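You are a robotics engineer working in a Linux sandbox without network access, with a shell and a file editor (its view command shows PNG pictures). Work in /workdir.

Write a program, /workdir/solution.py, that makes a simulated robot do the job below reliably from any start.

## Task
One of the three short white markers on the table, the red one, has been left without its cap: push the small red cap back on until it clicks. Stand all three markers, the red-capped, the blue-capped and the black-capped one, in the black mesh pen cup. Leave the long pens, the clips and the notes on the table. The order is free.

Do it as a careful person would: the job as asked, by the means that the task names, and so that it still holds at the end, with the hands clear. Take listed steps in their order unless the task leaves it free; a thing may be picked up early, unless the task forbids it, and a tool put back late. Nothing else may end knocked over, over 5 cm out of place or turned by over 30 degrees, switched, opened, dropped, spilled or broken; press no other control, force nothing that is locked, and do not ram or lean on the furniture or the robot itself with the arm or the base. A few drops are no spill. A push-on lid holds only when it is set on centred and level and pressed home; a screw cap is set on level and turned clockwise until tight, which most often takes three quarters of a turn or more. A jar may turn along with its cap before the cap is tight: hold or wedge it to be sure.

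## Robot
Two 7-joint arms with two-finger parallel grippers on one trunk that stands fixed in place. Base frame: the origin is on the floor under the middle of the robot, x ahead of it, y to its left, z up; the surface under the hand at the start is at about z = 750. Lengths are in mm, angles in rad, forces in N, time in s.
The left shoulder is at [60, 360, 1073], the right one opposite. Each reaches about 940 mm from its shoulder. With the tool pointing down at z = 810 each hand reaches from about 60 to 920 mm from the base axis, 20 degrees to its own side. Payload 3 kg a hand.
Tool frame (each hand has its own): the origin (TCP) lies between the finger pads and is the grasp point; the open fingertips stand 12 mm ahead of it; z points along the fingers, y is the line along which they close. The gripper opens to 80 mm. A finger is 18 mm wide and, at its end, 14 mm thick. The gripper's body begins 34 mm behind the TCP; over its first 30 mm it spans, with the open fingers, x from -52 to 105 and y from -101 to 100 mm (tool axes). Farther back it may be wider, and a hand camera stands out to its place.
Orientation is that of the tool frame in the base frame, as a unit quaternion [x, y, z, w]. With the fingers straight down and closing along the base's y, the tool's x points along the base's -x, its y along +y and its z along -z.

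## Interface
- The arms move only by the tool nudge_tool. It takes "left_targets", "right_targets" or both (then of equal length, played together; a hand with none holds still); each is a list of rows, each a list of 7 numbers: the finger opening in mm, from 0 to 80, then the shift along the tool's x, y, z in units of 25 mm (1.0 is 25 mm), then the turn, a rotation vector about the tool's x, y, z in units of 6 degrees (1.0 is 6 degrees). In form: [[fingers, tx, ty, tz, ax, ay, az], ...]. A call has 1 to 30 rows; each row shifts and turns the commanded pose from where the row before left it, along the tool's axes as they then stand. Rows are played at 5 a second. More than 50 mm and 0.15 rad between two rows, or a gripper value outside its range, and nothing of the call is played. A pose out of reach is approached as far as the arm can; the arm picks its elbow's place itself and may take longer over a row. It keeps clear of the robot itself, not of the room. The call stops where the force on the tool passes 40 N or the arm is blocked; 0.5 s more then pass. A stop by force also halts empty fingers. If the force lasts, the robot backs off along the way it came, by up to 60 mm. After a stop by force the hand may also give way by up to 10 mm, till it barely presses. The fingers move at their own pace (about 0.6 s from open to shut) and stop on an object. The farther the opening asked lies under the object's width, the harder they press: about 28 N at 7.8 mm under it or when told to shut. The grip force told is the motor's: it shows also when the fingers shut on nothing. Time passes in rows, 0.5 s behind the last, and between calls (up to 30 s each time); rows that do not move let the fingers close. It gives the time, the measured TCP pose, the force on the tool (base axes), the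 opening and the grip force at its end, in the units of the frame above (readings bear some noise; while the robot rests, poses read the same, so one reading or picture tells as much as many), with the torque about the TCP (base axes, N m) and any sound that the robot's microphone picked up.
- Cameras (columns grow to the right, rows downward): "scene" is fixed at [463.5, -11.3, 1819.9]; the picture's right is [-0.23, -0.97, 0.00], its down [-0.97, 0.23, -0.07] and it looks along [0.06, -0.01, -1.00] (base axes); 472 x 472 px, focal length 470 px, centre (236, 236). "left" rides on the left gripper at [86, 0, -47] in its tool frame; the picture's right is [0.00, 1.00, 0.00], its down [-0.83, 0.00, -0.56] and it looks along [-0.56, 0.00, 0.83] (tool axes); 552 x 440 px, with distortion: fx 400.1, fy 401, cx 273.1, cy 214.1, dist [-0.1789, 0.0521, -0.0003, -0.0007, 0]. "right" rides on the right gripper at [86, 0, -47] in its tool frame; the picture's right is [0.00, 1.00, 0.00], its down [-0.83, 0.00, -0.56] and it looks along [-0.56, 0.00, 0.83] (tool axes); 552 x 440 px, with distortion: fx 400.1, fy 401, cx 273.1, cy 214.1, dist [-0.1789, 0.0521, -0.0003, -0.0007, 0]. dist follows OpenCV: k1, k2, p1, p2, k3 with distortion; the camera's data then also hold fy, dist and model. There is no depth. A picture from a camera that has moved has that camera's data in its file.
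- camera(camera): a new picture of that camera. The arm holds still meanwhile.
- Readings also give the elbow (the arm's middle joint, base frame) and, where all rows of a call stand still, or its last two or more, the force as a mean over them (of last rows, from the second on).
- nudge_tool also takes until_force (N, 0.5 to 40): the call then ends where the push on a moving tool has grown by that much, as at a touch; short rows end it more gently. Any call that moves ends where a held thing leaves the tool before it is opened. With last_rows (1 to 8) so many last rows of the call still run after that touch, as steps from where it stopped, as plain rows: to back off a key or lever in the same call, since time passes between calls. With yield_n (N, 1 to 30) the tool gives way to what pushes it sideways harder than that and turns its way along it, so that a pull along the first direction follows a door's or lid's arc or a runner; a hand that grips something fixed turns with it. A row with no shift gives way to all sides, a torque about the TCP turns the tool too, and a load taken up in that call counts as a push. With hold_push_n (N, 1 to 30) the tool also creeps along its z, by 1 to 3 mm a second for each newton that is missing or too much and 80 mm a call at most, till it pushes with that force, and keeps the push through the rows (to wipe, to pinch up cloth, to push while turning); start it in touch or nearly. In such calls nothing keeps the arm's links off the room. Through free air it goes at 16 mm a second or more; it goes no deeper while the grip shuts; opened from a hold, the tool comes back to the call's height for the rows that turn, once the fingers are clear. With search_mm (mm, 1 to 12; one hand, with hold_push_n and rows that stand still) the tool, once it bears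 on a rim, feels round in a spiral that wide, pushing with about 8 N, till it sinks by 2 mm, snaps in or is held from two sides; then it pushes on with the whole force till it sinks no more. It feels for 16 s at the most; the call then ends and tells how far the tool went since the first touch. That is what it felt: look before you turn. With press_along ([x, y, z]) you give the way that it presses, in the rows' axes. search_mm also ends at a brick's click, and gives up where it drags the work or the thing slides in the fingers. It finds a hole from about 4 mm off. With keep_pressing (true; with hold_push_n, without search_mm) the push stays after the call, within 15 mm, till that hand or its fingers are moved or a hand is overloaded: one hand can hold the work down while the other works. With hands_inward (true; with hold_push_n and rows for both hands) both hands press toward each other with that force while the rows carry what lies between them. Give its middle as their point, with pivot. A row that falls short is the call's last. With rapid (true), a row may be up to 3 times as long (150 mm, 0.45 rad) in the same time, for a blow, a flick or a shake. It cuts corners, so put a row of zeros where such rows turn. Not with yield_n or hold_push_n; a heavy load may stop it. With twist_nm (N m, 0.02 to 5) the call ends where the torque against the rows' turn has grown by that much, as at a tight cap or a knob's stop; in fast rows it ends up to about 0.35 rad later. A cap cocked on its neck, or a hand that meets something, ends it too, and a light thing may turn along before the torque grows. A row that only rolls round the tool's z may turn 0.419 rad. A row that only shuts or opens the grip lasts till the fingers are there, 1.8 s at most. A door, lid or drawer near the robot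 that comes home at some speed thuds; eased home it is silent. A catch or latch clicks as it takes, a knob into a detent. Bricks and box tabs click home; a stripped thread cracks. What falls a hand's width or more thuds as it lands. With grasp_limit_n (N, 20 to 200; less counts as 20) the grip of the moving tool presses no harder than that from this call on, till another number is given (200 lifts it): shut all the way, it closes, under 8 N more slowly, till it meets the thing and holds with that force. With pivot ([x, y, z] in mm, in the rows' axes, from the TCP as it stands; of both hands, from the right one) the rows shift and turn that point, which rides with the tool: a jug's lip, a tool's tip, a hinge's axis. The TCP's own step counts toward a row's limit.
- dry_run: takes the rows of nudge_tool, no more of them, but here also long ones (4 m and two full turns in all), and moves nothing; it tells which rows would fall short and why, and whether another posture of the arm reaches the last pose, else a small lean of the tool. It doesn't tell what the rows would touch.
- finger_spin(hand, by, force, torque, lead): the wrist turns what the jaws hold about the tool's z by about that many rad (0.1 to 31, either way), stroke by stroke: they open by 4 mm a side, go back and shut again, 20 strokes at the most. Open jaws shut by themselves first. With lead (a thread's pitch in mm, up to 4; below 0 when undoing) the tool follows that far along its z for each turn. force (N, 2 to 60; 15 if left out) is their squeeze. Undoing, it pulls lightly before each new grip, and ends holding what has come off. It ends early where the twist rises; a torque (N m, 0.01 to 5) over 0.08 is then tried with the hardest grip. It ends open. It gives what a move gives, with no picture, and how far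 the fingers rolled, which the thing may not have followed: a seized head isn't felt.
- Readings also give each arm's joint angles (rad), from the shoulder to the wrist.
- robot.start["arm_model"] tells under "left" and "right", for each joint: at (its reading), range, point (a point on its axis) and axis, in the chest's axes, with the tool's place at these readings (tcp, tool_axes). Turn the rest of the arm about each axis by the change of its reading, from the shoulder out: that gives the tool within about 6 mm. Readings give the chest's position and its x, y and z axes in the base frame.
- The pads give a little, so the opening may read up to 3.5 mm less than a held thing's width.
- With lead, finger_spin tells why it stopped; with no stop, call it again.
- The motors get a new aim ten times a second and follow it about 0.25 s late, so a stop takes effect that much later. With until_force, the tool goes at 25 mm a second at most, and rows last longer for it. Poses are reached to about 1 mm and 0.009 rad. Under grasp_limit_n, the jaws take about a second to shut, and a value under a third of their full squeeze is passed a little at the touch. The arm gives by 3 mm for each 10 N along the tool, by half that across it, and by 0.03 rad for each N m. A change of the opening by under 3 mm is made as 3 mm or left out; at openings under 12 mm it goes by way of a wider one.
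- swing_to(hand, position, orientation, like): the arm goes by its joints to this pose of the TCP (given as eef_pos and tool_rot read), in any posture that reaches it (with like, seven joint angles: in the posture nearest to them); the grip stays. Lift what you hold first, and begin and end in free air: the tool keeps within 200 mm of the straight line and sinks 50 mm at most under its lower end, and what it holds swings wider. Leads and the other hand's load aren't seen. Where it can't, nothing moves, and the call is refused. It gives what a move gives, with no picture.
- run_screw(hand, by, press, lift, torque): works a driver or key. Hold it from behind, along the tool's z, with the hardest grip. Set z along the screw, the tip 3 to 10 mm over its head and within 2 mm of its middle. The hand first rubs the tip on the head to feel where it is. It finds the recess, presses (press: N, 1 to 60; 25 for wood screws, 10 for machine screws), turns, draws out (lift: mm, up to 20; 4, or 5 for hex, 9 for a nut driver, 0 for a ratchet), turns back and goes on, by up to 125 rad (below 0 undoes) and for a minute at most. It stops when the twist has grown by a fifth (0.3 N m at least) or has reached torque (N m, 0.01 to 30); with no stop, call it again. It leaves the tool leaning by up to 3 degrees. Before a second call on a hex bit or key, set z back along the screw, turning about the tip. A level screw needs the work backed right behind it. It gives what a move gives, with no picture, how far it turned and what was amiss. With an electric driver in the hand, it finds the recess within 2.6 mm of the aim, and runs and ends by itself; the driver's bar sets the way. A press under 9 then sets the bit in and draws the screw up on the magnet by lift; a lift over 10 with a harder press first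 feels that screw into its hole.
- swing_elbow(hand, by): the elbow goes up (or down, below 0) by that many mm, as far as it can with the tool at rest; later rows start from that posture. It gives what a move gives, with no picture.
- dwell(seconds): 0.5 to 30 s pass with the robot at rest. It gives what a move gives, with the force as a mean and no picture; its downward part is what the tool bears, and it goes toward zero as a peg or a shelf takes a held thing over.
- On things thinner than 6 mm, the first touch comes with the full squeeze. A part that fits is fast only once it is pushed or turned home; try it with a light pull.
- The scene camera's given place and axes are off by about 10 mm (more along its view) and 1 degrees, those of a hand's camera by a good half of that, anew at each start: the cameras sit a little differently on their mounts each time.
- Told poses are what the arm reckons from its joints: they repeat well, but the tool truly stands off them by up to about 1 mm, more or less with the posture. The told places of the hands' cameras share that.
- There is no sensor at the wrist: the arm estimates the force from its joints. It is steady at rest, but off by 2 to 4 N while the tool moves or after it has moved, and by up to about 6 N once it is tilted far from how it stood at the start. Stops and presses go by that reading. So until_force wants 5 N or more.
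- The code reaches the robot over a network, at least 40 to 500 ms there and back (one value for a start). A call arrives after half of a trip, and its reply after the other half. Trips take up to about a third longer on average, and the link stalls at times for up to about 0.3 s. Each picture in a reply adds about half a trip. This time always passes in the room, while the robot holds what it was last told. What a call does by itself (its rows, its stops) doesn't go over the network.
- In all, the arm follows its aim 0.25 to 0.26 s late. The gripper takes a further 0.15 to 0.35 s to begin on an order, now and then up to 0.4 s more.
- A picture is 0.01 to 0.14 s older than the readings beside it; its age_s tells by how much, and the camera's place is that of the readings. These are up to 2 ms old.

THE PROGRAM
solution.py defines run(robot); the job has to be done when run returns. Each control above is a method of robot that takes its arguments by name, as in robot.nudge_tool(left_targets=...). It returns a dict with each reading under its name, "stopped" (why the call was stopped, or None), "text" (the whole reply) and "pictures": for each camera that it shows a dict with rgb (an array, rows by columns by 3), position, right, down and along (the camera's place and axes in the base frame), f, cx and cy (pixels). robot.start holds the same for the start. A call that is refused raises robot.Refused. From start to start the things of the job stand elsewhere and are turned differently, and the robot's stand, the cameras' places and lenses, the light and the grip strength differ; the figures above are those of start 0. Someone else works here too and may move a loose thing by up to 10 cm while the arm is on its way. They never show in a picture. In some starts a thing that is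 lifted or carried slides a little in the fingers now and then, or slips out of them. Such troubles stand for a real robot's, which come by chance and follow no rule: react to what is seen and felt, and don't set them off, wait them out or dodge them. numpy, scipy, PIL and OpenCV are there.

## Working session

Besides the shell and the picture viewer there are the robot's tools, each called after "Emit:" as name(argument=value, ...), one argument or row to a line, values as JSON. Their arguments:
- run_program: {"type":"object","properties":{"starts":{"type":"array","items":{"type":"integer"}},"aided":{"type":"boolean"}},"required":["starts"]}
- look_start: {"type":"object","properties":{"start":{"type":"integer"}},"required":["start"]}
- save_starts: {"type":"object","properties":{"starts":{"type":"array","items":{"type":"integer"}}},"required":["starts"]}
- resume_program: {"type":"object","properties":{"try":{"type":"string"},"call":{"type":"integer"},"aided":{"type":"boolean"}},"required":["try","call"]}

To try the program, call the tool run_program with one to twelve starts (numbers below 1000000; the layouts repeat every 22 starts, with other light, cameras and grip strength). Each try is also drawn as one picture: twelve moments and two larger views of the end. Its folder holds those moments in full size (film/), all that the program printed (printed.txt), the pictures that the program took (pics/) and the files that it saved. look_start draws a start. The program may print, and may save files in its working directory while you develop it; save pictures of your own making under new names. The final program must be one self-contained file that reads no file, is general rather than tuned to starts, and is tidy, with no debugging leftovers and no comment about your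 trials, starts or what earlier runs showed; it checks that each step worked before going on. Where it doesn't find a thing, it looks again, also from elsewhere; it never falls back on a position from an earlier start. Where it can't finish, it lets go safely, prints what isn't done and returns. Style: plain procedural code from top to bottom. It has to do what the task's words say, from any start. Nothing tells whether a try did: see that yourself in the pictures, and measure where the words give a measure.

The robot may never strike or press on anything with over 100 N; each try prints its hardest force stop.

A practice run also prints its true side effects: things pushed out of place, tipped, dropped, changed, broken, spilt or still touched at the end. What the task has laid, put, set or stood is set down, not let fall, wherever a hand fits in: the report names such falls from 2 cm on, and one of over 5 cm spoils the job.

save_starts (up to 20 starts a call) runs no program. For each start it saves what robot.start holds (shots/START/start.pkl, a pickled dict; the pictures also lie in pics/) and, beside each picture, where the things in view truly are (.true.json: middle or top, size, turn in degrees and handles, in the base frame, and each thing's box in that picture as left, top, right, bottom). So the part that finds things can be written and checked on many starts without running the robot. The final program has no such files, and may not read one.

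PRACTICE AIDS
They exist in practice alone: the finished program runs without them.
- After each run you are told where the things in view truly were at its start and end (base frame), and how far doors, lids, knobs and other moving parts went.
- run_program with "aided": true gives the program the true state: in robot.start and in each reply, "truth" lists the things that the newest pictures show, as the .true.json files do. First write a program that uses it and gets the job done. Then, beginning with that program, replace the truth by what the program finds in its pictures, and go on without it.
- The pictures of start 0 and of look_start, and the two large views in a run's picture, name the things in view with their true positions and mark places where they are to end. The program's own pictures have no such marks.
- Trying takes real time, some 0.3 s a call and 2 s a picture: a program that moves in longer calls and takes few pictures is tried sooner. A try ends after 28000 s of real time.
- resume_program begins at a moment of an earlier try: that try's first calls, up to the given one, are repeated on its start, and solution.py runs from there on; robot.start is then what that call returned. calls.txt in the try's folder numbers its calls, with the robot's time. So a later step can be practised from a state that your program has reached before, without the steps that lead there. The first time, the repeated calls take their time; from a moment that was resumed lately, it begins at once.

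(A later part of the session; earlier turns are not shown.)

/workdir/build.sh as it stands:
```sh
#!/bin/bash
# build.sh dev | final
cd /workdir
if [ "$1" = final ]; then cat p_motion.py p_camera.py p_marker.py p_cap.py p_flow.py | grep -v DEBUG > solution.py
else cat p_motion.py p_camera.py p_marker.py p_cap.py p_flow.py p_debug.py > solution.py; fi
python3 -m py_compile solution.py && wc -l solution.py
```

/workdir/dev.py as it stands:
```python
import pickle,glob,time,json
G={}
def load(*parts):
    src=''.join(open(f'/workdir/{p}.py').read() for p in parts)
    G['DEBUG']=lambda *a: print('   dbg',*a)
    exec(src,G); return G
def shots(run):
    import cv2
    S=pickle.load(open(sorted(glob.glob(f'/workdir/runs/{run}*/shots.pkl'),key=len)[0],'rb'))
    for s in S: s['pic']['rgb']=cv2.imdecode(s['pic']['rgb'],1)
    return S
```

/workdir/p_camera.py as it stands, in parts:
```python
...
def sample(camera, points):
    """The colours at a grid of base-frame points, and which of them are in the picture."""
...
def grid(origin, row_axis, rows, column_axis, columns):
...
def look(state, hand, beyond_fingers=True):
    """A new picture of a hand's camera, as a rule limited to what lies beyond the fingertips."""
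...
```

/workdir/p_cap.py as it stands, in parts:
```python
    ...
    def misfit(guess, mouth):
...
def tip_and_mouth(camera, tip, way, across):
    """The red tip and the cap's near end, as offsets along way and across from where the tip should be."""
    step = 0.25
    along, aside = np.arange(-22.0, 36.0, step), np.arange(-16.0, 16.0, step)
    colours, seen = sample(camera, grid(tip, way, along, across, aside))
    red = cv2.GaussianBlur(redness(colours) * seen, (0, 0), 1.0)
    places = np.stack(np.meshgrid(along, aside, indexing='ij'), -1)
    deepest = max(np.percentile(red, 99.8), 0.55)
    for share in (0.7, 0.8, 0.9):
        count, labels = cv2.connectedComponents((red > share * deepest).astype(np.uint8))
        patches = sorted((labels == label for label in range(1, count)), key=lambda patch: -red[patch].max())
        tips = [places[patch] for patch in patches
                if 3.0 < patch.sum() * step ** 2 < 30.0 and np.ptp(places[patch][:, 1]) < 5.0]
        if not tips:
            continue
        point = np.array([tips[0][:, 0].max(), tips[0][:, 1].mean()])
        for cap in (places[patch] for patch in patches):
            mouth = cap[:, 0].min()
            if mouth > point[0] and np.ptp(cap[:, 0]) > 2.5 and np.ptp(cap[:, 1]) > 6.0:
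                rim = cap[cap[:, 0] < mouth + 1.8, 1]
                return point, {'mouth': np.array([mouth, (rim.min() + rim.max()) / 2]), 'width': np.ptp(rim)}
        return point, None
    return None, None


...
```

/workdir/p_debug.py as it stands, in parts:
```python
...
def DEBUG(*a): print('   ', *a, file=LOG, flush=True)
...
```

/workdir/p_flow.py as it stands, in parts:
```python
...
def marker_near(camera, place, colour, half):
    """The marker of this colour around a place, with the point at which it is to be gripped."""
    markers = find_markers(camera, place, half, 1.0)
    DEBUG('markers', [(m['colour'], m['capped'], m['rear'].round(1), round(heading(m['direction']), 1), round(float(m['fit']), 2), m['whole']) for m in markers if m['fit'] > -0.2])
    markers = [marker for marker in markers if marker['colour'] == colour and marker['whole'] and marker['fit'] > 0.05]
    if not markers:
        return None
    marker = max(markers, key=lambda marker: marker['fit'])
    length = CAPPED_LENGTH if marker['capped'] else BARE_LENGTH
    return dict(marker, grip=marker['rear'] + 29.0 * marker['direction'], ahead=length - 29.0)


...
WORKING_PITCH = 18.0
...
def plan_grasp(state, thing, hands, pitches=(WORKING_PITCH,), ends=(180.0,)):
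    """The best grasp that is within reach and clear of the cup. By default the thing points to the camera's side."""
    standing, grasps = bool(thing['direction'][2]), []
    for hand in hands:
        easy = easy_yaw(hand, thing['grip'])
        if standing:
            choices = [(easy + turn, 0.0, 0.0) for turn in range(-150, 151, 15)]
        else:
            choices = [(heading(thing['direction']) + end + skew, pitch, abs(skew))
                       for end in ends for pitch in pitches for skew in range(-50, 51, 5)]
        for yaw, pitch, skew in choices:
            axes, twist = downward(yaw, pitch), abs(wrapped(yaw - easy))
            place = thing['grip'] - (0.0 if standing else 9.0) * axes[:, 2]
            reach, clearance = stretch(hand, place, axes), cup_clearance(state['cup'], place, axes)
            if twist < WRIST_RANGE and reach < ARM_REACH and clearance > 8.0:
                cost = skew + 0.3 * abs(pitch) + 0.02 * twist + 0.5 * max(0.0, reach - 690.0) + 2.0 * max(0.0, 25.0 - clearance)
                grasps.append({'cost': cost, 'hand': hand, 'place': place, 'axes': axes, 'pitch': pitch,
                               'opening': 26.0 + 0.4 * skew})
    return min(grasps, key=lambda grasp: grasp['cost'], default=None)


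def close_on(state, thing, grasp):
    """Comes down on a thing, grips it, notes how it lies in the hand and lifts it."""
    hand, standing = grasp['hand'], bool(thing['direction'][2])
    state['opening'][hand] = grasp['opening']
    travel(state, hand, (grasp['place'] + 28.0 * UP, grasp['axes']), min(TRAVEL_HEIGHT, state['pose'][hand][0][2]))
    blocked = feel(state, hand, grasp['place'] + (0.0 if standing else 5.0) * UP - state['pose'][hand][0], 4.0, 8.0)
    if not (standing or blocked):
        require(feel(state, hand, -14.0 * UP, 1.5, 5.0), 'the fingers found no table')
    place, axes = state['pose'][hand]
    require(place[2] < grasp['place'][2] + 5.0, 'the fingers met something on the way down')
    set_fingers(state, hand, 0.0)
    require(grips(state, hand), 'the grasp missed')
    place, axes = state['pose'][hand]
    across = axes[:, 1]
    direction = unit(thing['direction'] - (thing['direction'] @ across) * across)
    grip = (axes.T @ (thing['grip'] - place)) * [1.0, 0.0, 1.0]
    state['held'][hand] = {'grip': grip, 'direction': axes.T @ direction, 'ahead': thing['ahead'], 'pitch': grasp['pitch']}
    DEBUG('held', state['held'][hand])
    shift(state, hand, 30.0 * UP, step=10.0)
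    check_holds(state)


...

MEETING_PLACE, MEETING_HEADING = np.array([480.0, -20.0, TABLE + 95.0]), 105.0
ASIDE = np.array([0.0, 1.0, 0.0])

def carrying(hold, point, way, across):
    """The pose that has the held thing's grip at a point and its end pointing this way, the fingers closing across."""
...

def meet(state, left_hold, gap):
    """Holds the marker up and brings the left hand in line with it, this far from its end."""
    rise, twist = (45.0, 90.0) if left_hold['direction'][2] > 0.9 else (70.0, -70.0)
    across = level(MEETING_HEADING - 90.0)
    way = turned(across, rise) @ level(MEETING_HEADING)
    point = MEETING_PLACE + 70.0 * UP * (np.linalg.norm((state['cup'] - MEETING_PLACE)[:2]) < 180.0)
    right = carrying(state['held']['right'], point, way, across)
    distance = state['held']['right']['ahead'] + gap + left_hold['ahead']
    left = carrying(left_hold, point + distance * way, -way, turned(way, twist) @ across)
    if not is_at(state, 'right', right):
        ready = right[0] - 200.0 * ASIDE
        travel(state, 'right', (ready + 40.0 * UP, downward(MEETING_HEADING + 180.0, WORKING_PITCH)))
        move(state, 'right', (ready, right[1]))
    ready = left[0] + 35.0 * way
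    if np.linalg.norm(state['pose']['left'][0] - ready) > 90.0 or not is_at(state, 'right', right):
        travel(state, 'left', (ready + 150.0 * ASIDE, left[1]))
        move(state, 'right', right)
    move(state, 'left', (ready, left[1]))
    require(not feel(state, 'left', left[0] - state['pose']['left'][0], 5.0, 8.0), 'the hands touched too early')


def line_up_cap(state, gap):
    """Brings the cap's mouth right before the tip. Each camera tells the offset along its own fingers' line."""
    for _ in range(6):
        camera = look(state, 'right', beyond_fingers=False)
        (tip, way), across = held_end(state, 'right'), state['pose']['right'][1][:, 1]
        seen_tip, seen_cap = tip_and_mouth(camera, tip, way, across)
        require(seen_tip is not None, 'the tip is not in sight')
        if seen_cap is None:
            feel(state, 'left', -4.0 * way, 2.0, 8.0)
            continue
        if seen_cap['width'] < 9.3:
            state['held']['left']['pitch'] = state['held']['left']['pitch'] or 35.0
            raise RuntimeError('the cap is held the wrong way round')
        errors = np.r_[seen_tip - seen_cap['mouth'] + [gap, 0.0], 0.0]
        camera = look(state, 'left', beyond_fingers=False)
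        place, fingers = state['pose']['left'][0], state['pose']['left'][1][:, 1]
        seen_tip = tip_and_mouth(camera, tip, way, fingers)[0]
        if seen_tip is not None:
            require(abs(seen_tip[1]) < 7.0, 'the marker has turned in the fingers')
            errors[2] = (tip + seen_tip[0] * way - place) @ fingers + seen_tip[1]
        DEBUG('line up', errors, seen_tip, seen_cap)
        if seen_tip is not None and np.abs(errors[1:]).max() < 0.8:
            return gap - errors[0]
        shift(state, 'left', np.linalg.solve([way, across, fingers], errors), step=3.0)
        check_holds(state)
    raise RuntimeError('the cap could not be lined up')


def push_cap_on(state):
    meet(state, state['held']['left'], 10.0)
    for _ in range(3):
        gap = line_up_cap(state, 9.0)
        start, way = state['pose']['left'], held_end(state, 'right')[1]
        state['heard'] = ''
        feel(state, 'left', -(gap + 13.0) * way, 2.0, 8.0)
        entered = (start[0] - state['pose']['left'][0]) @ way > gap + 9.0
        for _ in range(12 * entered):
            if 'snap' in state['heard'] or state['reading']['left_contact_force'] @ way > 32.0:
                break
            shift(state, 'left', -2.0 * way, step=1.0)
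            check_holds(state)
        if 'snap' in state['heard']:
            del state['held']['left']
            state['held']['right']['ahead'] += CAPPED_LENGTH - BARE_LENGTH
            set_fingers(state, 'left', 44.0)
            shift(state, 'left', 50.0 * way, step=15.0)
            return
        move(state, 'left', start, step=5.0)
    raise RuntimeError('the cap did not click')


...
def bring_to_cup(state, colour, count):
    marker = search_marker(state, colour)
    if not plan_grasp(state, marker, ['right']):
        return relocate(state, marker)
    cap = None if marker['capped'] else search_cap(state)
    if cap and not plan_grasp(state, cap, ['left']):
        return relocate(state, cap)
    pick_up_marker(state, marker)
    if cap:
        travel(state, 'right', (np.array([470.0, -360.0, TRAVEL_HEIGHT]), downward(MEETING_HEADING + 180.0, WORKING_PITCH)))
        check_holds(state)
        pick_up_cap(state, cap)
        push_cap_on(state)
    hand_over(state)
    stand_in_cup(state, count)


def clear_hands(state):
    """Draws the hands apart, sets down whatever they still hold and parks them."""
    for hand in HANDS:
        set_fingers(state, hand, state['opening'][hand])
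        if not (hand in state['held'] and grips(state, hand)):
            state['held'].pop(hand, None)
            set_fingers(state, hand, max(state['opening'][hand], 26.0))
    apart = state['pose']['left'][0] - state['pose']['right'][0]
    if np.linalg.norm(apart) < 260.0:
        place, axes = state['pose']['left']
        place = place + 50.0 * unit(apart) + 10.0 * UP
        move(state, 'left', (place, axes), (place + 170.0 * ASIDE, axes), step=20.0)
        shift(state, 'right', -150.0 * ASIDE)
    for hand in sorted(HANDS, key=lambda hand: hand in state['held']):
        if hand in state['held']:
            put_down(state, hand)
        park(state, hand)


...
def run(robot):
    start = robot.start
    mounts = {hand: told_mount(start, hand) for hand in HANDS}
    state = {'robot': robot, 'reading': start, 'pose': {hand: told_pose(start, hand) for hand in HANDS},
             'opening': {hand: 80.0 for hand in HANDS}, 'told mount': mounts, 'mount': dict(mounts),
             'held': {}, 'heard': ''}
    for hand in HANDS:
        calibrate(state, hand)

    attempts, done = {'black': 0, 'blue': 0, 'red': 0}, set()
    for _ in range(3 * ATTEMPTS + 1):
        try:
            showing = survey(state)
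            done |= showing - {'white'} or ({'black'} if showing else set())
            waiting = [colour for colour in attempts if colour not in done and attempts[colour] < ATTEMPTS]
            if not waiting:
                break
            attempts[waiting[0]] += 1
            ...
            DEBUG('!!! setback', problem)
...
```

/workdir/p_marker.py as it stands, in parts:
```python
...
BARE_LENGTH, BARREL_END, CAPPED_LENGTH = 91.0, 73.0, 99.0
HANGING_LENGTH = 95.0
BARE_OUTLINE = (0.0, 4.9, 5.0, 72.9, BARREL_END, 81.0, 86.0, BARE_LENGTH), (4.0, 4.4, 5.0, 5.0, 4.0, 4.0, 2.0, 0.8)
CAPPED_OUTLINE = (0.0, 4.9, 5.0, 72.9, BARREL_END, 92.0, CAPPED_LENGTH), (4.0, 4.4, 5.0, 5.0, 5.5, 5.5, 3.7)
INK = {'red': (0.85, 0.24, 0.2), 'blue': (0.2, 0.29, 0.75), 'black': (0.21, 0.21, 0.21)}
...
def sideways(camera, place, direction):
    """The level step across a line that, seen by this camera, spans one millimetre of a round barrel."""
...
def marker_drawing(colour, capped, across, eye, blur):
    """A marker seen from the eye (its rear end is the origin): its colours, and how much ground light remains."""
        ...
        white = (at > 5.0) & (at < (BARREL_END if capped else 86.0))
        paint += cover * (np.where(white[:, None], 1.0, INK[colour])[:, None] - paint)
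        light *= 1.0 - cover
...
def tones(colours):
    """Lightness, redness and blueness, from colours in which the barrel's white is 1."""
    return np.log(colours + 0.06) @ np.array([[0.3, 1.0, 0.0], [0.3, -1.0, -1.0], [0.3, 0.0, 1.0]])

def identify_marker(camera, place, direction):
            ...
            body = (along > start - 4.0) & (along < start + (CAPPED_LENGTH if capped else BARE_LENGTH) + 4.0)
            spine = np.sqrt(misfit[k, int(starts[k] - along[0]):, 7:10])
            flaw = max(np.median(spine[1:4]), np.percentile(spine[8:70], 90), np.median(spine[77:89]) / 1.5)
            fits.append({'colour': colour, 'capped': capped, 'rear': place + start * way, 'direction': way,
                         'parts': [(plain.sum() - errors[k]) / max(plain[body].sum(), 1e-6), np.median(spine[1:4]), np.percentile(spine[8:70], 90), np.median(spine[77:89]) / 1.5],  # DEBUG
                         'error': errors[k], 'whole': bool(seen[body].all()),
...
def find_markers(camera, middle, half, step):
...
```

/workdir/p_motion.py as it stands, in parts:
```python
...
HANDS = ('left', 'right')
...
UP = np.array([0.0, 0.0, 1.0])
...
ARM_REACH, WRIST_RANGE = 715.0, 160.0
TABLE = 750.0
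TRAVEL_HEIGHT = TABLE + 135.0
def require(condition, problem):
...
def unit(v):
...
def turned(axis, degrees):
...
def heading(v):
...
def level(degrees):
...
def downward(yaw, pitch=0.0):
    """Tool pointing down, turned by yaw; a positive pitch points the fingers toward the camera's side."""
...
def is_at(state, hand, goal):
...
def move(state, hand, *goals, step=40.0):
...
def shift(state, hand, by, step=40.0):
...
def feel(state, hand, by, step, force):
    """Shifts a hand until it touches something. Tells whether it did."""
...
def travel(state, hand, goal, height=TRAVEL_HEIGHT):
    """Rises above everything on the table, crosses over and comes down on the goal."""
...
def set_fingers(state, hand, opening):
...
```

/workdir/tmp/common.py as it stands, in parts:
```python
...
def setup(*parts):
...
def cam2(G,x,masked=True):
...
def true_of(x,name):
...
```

View /workdir/tmp/m.png

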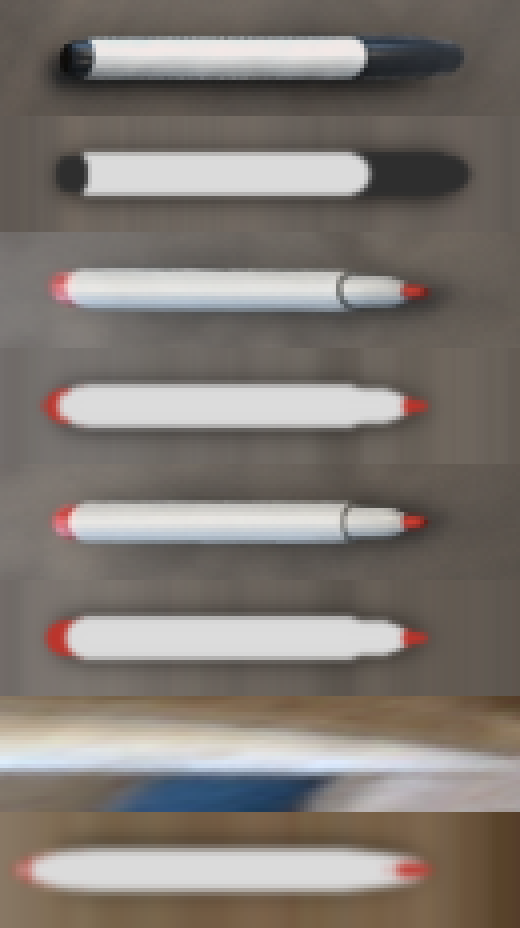

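```bash
cd /workdir && python3 - <<'EOF'
s=open('p_marker.py').read()
s=s.replace("return np.log(colours + 0.06) @","return np.log(np.maximum(colours, 0.14) + 0.06) @")
a=s.index("            spine = np.sqrt("); b=s.index("            fits.append(")
s=s[:a]+'''            spots = np.arange(0.0, 90.0)
            spots = start + spots - np.where(spots < 80.0, 4.0, 5.0 * capped) * (eye[0] - spots) / np.hypot(eye[1], eye[2])
            spine = np.interp(spots, along, np.sqrt(np.median(misfit[k, :, 7:10], axis=1)))
            flaw = max(spine[1:4].min(), np.percentile(spine[8:70], 90), np.median(spine[77:]) / 1.5)
'''+s[b:]
s=s.replace("np.median(spine[1:4]), np.percentile(spine[8:70], 90), np.median(spine[77:89]) / 1.5],","spine[1:4].min(), np.percentile(spine[8:70], 90), np.median(spine[77:]) / 1.5],")
s=s.replace("BARE_OUTLINE = (0.0, 4.9, 5.0, 72.9, BARREL_END, 81.0, 86.0, BARE_LENGTH), (4.0, 4.4, 5.0, 5.0, 4.0, 4.0, 2.0, 0.8)","BARE_OUTLINE = (0.0, 2.0, 5.0, 72.9, BARREL_END, 81.0, 86.0, BARE_LENGTH), (3.0, 4.4, 5.0, 5.0, 4.0, 4.0, 2.0, 0.8)")
s=s.replace("CAPPED_OUTLINE = (0.0, 4.9, 5.0, 72.9, BARREL_END, 92.0, CAPPED_LENGTH), (4.0, 4.4, 5.0, 5.0, 5.5, 5.5, 3.7)","CAPPED_OUTLINE = (0.0, 2.0, 5.0, 72.9, BARREL_END, 92.0, CAPPED_LENGTH), (3.0, 4.4, 5.0, 5.0, 5.5, 5.5, 3.0)")
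open('p_marker.py','w').write(s)
EOF
cd tmp && time python3 t_fit4.py 011_start0 011_start11 011_start14 012_start11 012_start14 012_start29 012_start33 012_start36 012_start44
```

```text
hand 72 64 along err [-2.4  -1.89 -0.55  0.7   1.3 ]
True False red False 0.22 [0.46 0.24 0.18 0.08] 011_start11 43 search_m [ 819. -149.  755.] 1.1
True False red False 0.34 [0.49 0.15 0.13 0.07] 011_start11 24 search_m [ 819. -149.  755.] 0.9
True False red False 0.37 [0.52 0.15 0.11 0.09] 011_start11 62 search_m [ 820. -149.  755.] 1.0
True False red False 0.38 [0.56 0.18 0.1  0.1 ] 012_start11 16 search_m [ 819. -149.  755.] 1.0
True False red False 0.39 [0.58 0.2  0.1  0.09] 011_start11 16 search_m [ 820. -149.  755.] 0.7
True False red False 0.39 [0.85 0.46 0.04 0.07] 012_start11 53 search_m [ 506. -248.  755.] -0.3
False False red False 0.16 [0.8  0.64 0.04 0.13] 011_start14 33 search_m [985. 451. 755.] 0.0
False False red False 0.15 [0.8  0.65 0.04 0.09] 011_start14 53 search_m [983. 447. 755.] 0.0
False False red False 0.02 [0.49 0.3  0.47 0.27] 011_start14 44 search_m [ 804. -175.  755.] 0.0
False False red False -0.08 [0.59 0.67 0.28 0.24] 012_start36 16 search_m [ 793. -172.  755.] 0.0
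False False red False -0.09 [0.3  0.39 0.16 0.15] 012_start11 41 search_m [776. -56. 755.] 0.0
scene 64 195 along err [-34.1  -18.1    2.    14.92  23.6 ]
True True red False 0.53 [0.96 0.43 0.04 0.11] 012_start29 22 survey [ 419. -209.  755.] 8.4
True True red False 0.62 [0.92 0.3  0.06 0.05] 012_start44 8 survey [ 818. -175.  755.] 23.6
True True red False 0.64 [0.92 0.27 0.07 0.05] 012_start44 2 survey [ 818. -175.  755.] 23.6
True True red False 0.65 [0.92 0.28 0.06 0.05] 012_start44 14 survey [ 818. -175.  755.] 23.6
True True red False 0.66 [0.98 0.32 0.04 0.08] 012_start29 30 survey [492. -76. 755.] -1.6
True True red False 0.68 [0.93 0.25 0.07 0.1 ] 012_start36 14 survey [ 823. -267.  755.] -18.1
False True black True 0.37 [0.49 0.13 0.13 0.1 ] 012_start33 22 survey [650. -22. 755.] 0.0
False True black True 0.36 [0.49 0.13 0.13 0.1 ] 012_start33 2 survey [650. -22. 755.] 0.0
False True black True 0.34 [0.5  0.16 0.13 0.12] 012_start14 14 survey [ 670. -106.  755.] 0.0
False True black True 0.33 [0.5  0.17 0.12 0.1 ] 011_start14 8 survey [ 670. -106.  755.] 0.0
False True black True 0.33 [0.5  0.17 0.13 0.12] 012_start14 2 survey [ 670. -106.  755.] 0.0
real	0m33.087s
user	1m2.243s
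sys	0m0.529s
```

```bash
cd /workdir/tmp && cat > t_strip2.py <<'EOF'
from common import *
G=setup('p_marker','p_cap'); globals().update(G); G['DEBUG']=lambda *a:None
ims=[]
for a in sys.argv[1:]:
    run,i=a.split(':'); x=dev.shots(run)[int(i)]; cam=cam2(G,x)
    t=true_of(x,'red marker')
    ms=find_markers(cam,np.array(t[1]),100,1.)
    for m in ms: print('  ',a,m['colour'],m['capped'],m['whole'],np.round(m['parts'],2).tolist(),(m['rear']+45.5*m['direction']-t[1]).round(1), round(heading(m['direction']),1), t[2])
    m=max([m for m in ms if m['whole']],key=lambda m:m['fit']); way=m['direction']; place=m['rear']+38*way
    across=np.arange(-14,14.1); al=np.arange(-15,115.)
    st=sample(cam,grid(m['rear'],way,al,sideways(cam,place,way),across))[0]; st=st/np.median(st[35:75,12:17],axis=(0,1))
    eye=(cam['place']-m['rear'])@np.c_[way,np.cross(UP,way),UP]
    blur=0.8*np.linalg.norm(place-cam['place'])/cam['f'][0]+0.2
    ground=np.where((st[:, :1].sum(-1) < st[:, -1:].sum(-1))[..., None], st[:, :1], st[:, -1:])
    p,l=marker_drawing(m['colour'],m['capped'],across,eye,blur); d=p[55:185]+l[55:185]*ground
    ims.append(np.vstack([st,d]).transpose(1,0,2))
im=np.clip(np.vstack(ims)*220,0,255).astype(np.uint8)[...,::-1]
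cv2.imwrite('m.png',cv2.resize(im,None,fx=4,fy=4,interpolation=cv2.INTER_NEAREST))
EOF
python3 t_strip2.py 011_start11:43 011_start14:44 011_start14:24 012_start36:16 012_start44:16 012_start29:16
```

```text
   011_start11:43 red False True [0.52, 0.18, 0.11, 0.11] [-0.2  0.9  0. ] 104.8 15.0
   011_start11:43 red False True [0.34, 1.05, 0.51, 0.25] [-25.2  38.    0. ] -36.7 15.0
   011_start14:44 red False False [0.5, 0.0, 0.13, 0.1] [-1.4 -2.2  0. ] 105.1 15.0
   011_start14:44 red False True [0.44, 0.71, 0.26, 0.13] [-57.8  54.    0. ] 158.5 15.0
   011_start14:24 red False False [0.49, 0.0, 0.14, 0.09] [-1.3 -2.1  0. ] 105.3 15.0
   011_start14:24 red False True [0.45, 0.49, 0.31, 0.14] [-57.7  54.1   0. ] 158.7 15.0
   012_start36:16 red False True [0.68, 0.17, 0.08, 0.09] [-0.9 -0.4  0. ] 104.9 15.0
   012_start36:16 red False True [0.6, 0.85, 0.28, 0.18] [-56.5  53.5   0. ] 154.2 15.0
   012_start44:16 red False True [0.65, 0.18, 0.1, 0.09] [-0.6 -0.7  0. ] 104.9 15.0
   012_start44:16 red False True [0.54, 0.65, 0.34, 0.35] [-55.7  54.3   0. ] 153.2 15.0
   012_start29:16 red False True [0.72, 0.08, 0.06, 0.05] [1.  0.3 0. ] 104.8 15.0
   012_start29:16 red False False [0.69, 0.0, 0.24, 0.19] [-60.5  56.3   0. ] -23.5 15.0
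```

View /workdir/tmp/m.png

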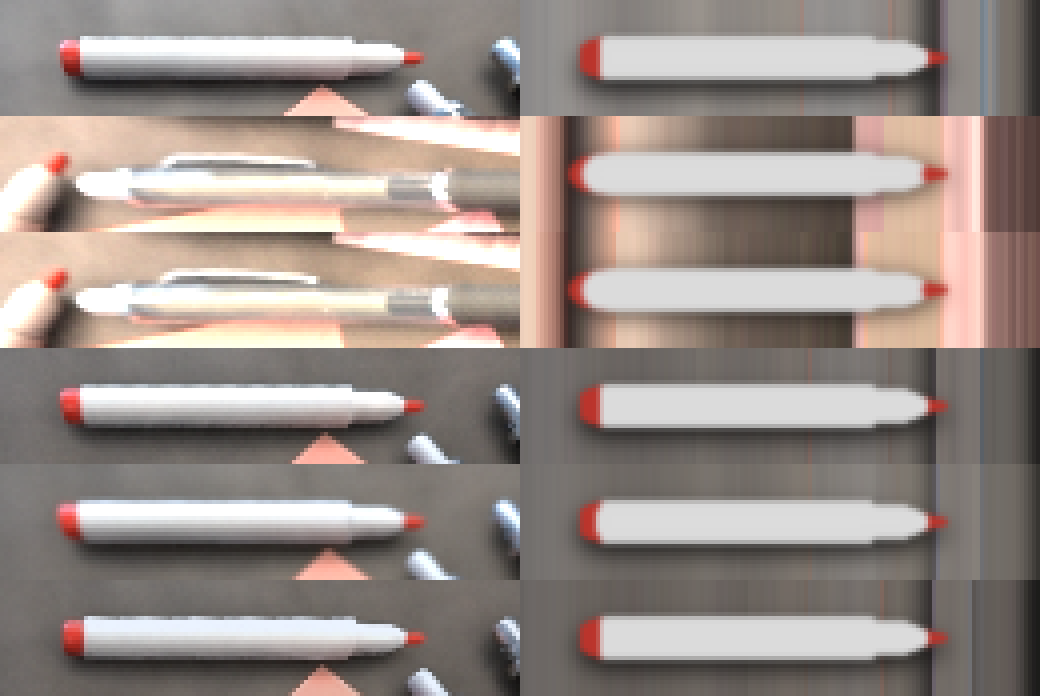

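```bash
cd /workdir/tmp && for v in 0.3 0.55; do sed -i -E "s/light = 1.0 - [0-9.]+ \* cv2/light = 1.0 - $v * cv2/" ../p_marker.py; echo "--- $v"; python3 t_fit4.py 011_start0 011_start11 011_start14 012_start11 012_start14 012_start29 012_start33 012_start36 012_start44 | cut -c1-110 | awk 'NR<=4||(NR>=8&&NR<=11)||NR==13||NR==14||NR==20'; done
```

```text
--- 0.3
hand 72 63 along err [-2.4  -1.89 -0.5   0.69  1.3 ]
True False red False 0.02 [0.27 0.24 0.18 0.08] 011_start11 43 search_m [ 819. -149.  755.] 1.1
True False red False 0.13 [0.28 0.15 0.13 0.07] 011_start11 24 search_m [ 819. -149.  755.] 0.9
True False red False 0.17 [0.32 0.15 0.11 0.09] 011_start11 62 search_m [ 820. -149.  755.] 1.0
False False red False 0.28 [0.63 0.34 0.34 0.05] 011_start14 56 search_m [ 797. -165.  755.] 0.0
False False red False 0.18 [0.82 0.64 0.04 0.12] 011_start14 33 search_m [985. 451. 755.] 0.0
False False red False 0.17 [0.82 0.65 0.04 0.09] 011_start14 53 search_m [984. 448. 755.] 0.0
False False red False 0.13 [0.49 0.36 0.24 0.11] 011_start14 24 search_m [ 794. -165.  755.] 0.0
scene 64 195 along err [-34.2  -18.1    2.    14.89  23.6 ]
True True red False 0.57 [0.96 0.39 0.04 0.09] 012_start29 22 survey [ 419. -209.  755.] 8.3
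False True black True 0.3 [0.43 0.13 0.12 0.09] 012_start33 22 survey [651. -22. 755.] 0.0
--- 0.55
hand 72 63 along err [-2.4  -1.89 -0.5   0.69  1.3 ]
True False red False 0.13 [0.38 0.24 0.18 0.08] 011_start11 43 search_m [ 819. -149.  755.] 1.1
True False red False 0.25 [0.4  0.15 0.13 0.07] 011_start11 24 search_m [ 819. -149.  755.] 0.9
True False red False 0.28 [0.43 0.15 0.11 0.09] 011_start11 62 search_m [ 820. -149.  755.] 1.0
False False red False 0.27 [0.62 0.34 0.34 0.05] 011_start14 56 search_m [ 797. -165.  755.] 0.0
False False red False 0.22 [0.81 0.59 0.03 0.17] 011_start14 33 search_m [985. 451. 755.] 0.0
False False red False 0.2 [0.81 0.61 0.04 0.13] 011_start14 53 search_m [983. 448. 755.] 0.0
False False red False 0.1 [0.45 0.35 0.24 0.11] 011_start14 24 search_m [ 794. -165.  755.] 0.0
scene 64 195 along err [-34.1  -18.1    2.    14.92  23.6 ]
True True red False 0.55 [0.96 0.41 0.04 0.1 ] 012_start29 22 survey [ 419. -209.  755.] 8.3
False True black True 0.33 [0.46 0.13 0.13 0.09] 012_start33 22 survey [650. -22. 755.] 0.0
```

```bash
cd /workdir/tmp && sed -i -E "s/light = 1.0 - [0-9.]+ \* cv2/light = 1.0 - 0.8 * cv2/" ../p_marker.py && sed -i "s/paint += cover \* (np.where(white\[:, None\], 1.0, INK\[colour\])\[:, None\] - paint)/paint += cover * (np.where(white[:, None], min(0.6 + 0.1 * height, 1.0), INK[colour])[:, None] - paint)/" ../p_marker.py; for v in 0.8 0.6; do sed -i -E "s/light = 1.0 - [0-9.]+ \* cv2/light = 1.0 - $v * cv2/" ../p_marker.py; echo "--- $v"; python3 t_fit4.py 011_start0 011_start11 011_start14 012_start11 012_start14 012_start29 012_start33 012_start36 012_start44 | cut -c1-110 | awk 'NR<=4||(NR>=8&&NR<=12)||NR==13||NR==14||NR==20'; done
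```

```text
--- 0.8
hand 72 65 along err [-2.4  -1.8  -0.5   0.79  1.4 ]
True False red False 0.38 [0.56 0.17 0.18 0.12] 011_start11 43 search_m [ 819. -149.  755.] 1.1
True False red False 0.42 [0.89 0.47 0.04 0.05] 012_start11 35 search_m [ 506. -248.  755.] 0.4
True False red False 0.43 [0.58 0.15 0.13 0.1 ] 011_start11 24 search_m [ 819. -149.  755.] 1.0
False False red False 0.18 [0.74 0.55 0.04 0.39] 011_start14 33 search_m [981. 445. 755.] 0.0
False False red False 0.11 [0.75 0.64 0.04 0.27] 011_start14 53 search_m [980. 443. 755.] 0.0
False False red False -0.05 [0.46 0.51 0.5  0.19] 011_start14 44 search_m [ 803. -175.  755.] 0.0
False False red False -0.06 [0.57 0.64 0.28 0.16] 012_start36 16 search_m [ 793. -172.  755.] 0.0
False False black True -0.11 [0.51 0.63 0.11 0.15] 011_start14 24 search_m [ 659. -107.  755.] 0.0
scene 64 195 along err [-33.8  -17.8    2.    15.01  23.9 ]
True True red False 0.47 [0.94 0.48 0.07 0.15] 012_start29 22 survey [ 419. -209.  755.] 8.6
False True black True 0.39 [0.54 0.13 0.15 0.1 ] 012_start33 2 survey [650. -22. 755.] 0.0
--- 0.6
hand 72 66 along err [-2.4  -1.8  -0.5   0.79  1.4 ]
True False red False 0.32 [0.5  0.17 0.18 0.12] 011_start11 43 search_m [ 819. -149.  755.] 1.1
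True False red False 0.37 [0.52 0.15 0.13 0.1 ] 011_start11 24 search_m [ 819. -149.  755.] 1.0
True False red False 0.4 [0.55 0.15 0.11 0.11] 011_start11 62 search_m [ 820. -149.  755.] 1.1
False False red False 0.18 [0.76 0.58 0.04 0.37] 011_start14 33 search_m [981. 446. 755.] 0.0
False False red False 0.13 [0.76 0.63 0.04 0.28] 011_start14 53 search_m [980. 444. 755.] 0.0
False False red False -0.01 [0.48 0.48 0.5  0.19] 011_start14 44 search_m [ 803. -175.  755.] 0.0
False False red False -0.08 [0.59 0.68 0.28 0.16] 012_start36 16 search_m [ 793. -172.  755.] 0.0
False False black True -0.09 [0.54 0.63 0.11 0.15] 011_start14 24 search_m [ 659. -107.  755.] 0.0
scene 64 195 along err [-33.8  -17.9    2.    15.01  23.9 ]
True True red False 0.49 [0.94 0.46 0.06 0.14] 012_start29 22 survey [ 419. -209.  755.] 8.6
False True black True 0.37 [0.52 0.14 0.15 0.11] 012_start33 2 survey [650. -22. 755.] 0.0
```

```bash
cd /workdir && sed -i -E "s/light = 1.0 - [0-9.]+ \* cv2/light = 1.0 - 0.8 * cv2/" p_marker.py && python3 - <<'EOF'
s=open('p_flow.py').read()
def rep(a,b):
    global s
    assert s.count(a)==1,(s.count(a),a)
    s=s.replace(a,b)
rep("marker['fit'] > 0.05]","marker['fit'] > 0.15]")
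a=s.index("def meet("); b=s.index("def line_up_cap")
s=s[:a]+'''def meet(state, left_hold, gap):
    """Holds the marker up and brings the left hand in line with it, this far from its end."""
    rise, twist, lift = (45.0, 90.0, 0.0) if left_hold['direction'][2] > 0.9 else (70.0, -70.0, 40.0)
    across = level(MEETING_HEADING - 90.0)
    way = turned(across, rise) @ level(MEETING_HEADING)
    point = MEETING_PLACE + (70.0 if np.linalg.norm((state['cup'] - MEETING_PLACE)[:2]) < 190.0 else lift) * UP
    right = carrying(state['held']['right'], point, way, across)
    distance = state['held']['right']['ahead'] + gap + left_hold['ahead']
    left = carrying(left_hold, point + distance * way, -way, turned(way, twist) @ across)
    ready = {'left': (left[0] + 35.0 * way, left[1]), 'right': (right[0] - 200.0 * ASIDE + 40.0 * UP, WAITING_AXES)}
    if not is_at(state, 'right', right):
        for hand in HANDS if 'left' in state['held'] else reversed(HANDS):
            travel(state, hand, ready[hand])
        move(state, 'right', (ready['right'][0], right[1]), (right[0] - 120.0 * ASIDE, right[1]), right)
    move(state, 'left', ready['left'])
    require(not feel(state, 'left', left[0] - state['pose']['left'][0], 5.0, 8.0), 'the hands touched too early')


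'''+s[b:]
rep("""MEETING_PLACE, MEETING_HEADING = np.array([480.0, -20.0, TABLE + 95.0]), 105.0
""","""MEETING_PLACE, MEETING_HEADING = np.array([505.0, 0.0, TABLE + 95.0]), 105.0
WAITING_AXES = downward(MEETING_HEADING + 180.0, WORKING_PITCH)
""")
rep("""        if seen_cap['width'] < 9.3:
            state['held']['left']['pitch'] = state['held']['left']['pitch'] or 35.0
            raise RuntimeError('the cap is held the wrong way round')
        errors = np.r_[seen_tip - seen_cap['mouth'] + [gap, 0.0], 0.0]
""","""        errors = np.r_[seen_tip - mouth + [gap, 0.0], 0.0]
""")
rep("seen_tip, seen_cap = tip_and_mouth","seen_tip, mouth = tip_and_mouth")
rep("if seen_cap is None:","if mouth is None:")
rep("errors, seen_tip, seen_cap)","errors, seen_tip, mouth)")
rep("""    raise RuntimeError('the cap did not click')
""","""    # A cap that stood on its closed end has to be set down aslant, so that it comes to lie.
    state['held']['left']['pitch'] = state['held']['left']['pitch'] or 35.0
    raise RuntimeError('the cap did not click')
""")
rep("""        travel(state, 'right', (np.array([470.0, -360.0, TRAVEL_HEIGHT]), downward(MEETING_HEADING + 180.0, WORKING_PITCH)))
""","""        aside = min(-330.0, cap['middle'][1] - 280.0)
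        travel(state, 'right', (np.array([470.0, aside, TRAVEL_HEIGHT]), WAITING_AXES))
""")
rep("""        place, axes = state['pose']['left']
        place = place + 50.0 * unit(apart) + 10.0 * UP
        move(state, 'left', (place, axes), (place + 170.0 * ASIDE, axes), step=20.0)
        shift(state, 'right', -150.0 * ASIDE)
""","""        shift(state, 'left', 50.0 * unit(apart) + 10.0 * UP, step=20.0)
        shift(state, 'right', 20.0 * UP - 220.0 * ASIDE, step=20.0)
""")
# blocked grasps
rep("""            if twist < WRIST_RANGE and reach < ARM_REACH and clearance > 8.0:
""","""            blocked = any(np.linalg.norm(place - old['place']) < 25.0 and np.trace(axes.T @ old['axes']) > 2.85
                          for old in state['blocked'])
            if twist < WRIST_RANGE and reach < ARM_REACH and clearance > 8.0 and not blocked:
""")
rep("""    travel(state, hand, (grasp['place'] + 28.0 * UP, grasp['axes']), min(TRAVEL_HEIGHT, state['pose'][hand][0][2]))
    blocked = feel(state, hand, grasp['place'] + (0.0 if standing else 5.0) * UP - state['pose'][hand][0], 4.0, 8.0)
    if not (standing or blocked):
        require(feel(state, hand, -14.0 * UP, 1.5, 5.0), 'the fingers found no table')
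    place, axes = state['pose'][hand]
    require(place[2] < grasp['place'][2] + 5.0, 'the fingers met something on the way down')
""","""    move(state, hand, (np.r_[grasp['place'][:2], state['pose'][hand][0][2]], grasp['axes']))
    touched = feel(state, hand, grasp['place'] + (0.0 if standing else 5.0) * UP - state['pose'][hand][0], 5.0, 8.0)
    if not (standing or touched):
        require(feel(state, hand, -14.0 * UP, 1.5, 5.0), 'the fingers found no table')
    if state['pose'][hand][0][2] > grasp['place'][2] + 5.0:
        state['blocked'].append(grasp)
        raise RuntimeError('the hand met something on the way down')
""")
rep("'held': {}, 'heard': ''}","'held': {}, 'blocked': [], 'heard': ''}")
rep("""            del state['held']['left']
            set_fingers(state, 'left', 15.0)
""","""            look(state, 'left')  # DEBUG
            del state['held']['left']
            set_fingers(state, 'left', 15.0)
""")
open('p_flow.py','w').write(s)
s=open('p_cap.py').read()
rep("return point, {'mouth': np.array([mouth, (rim.min() + rim.max()) / 2]), 'width': np.ptp(rim)}","return point, np.array([mouth, (rim.min() + rim.max()) / 2])")
open('p_cap.py','w').write(s)
EOF
./build.sh dev
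```

```text
1067 solution.py
```

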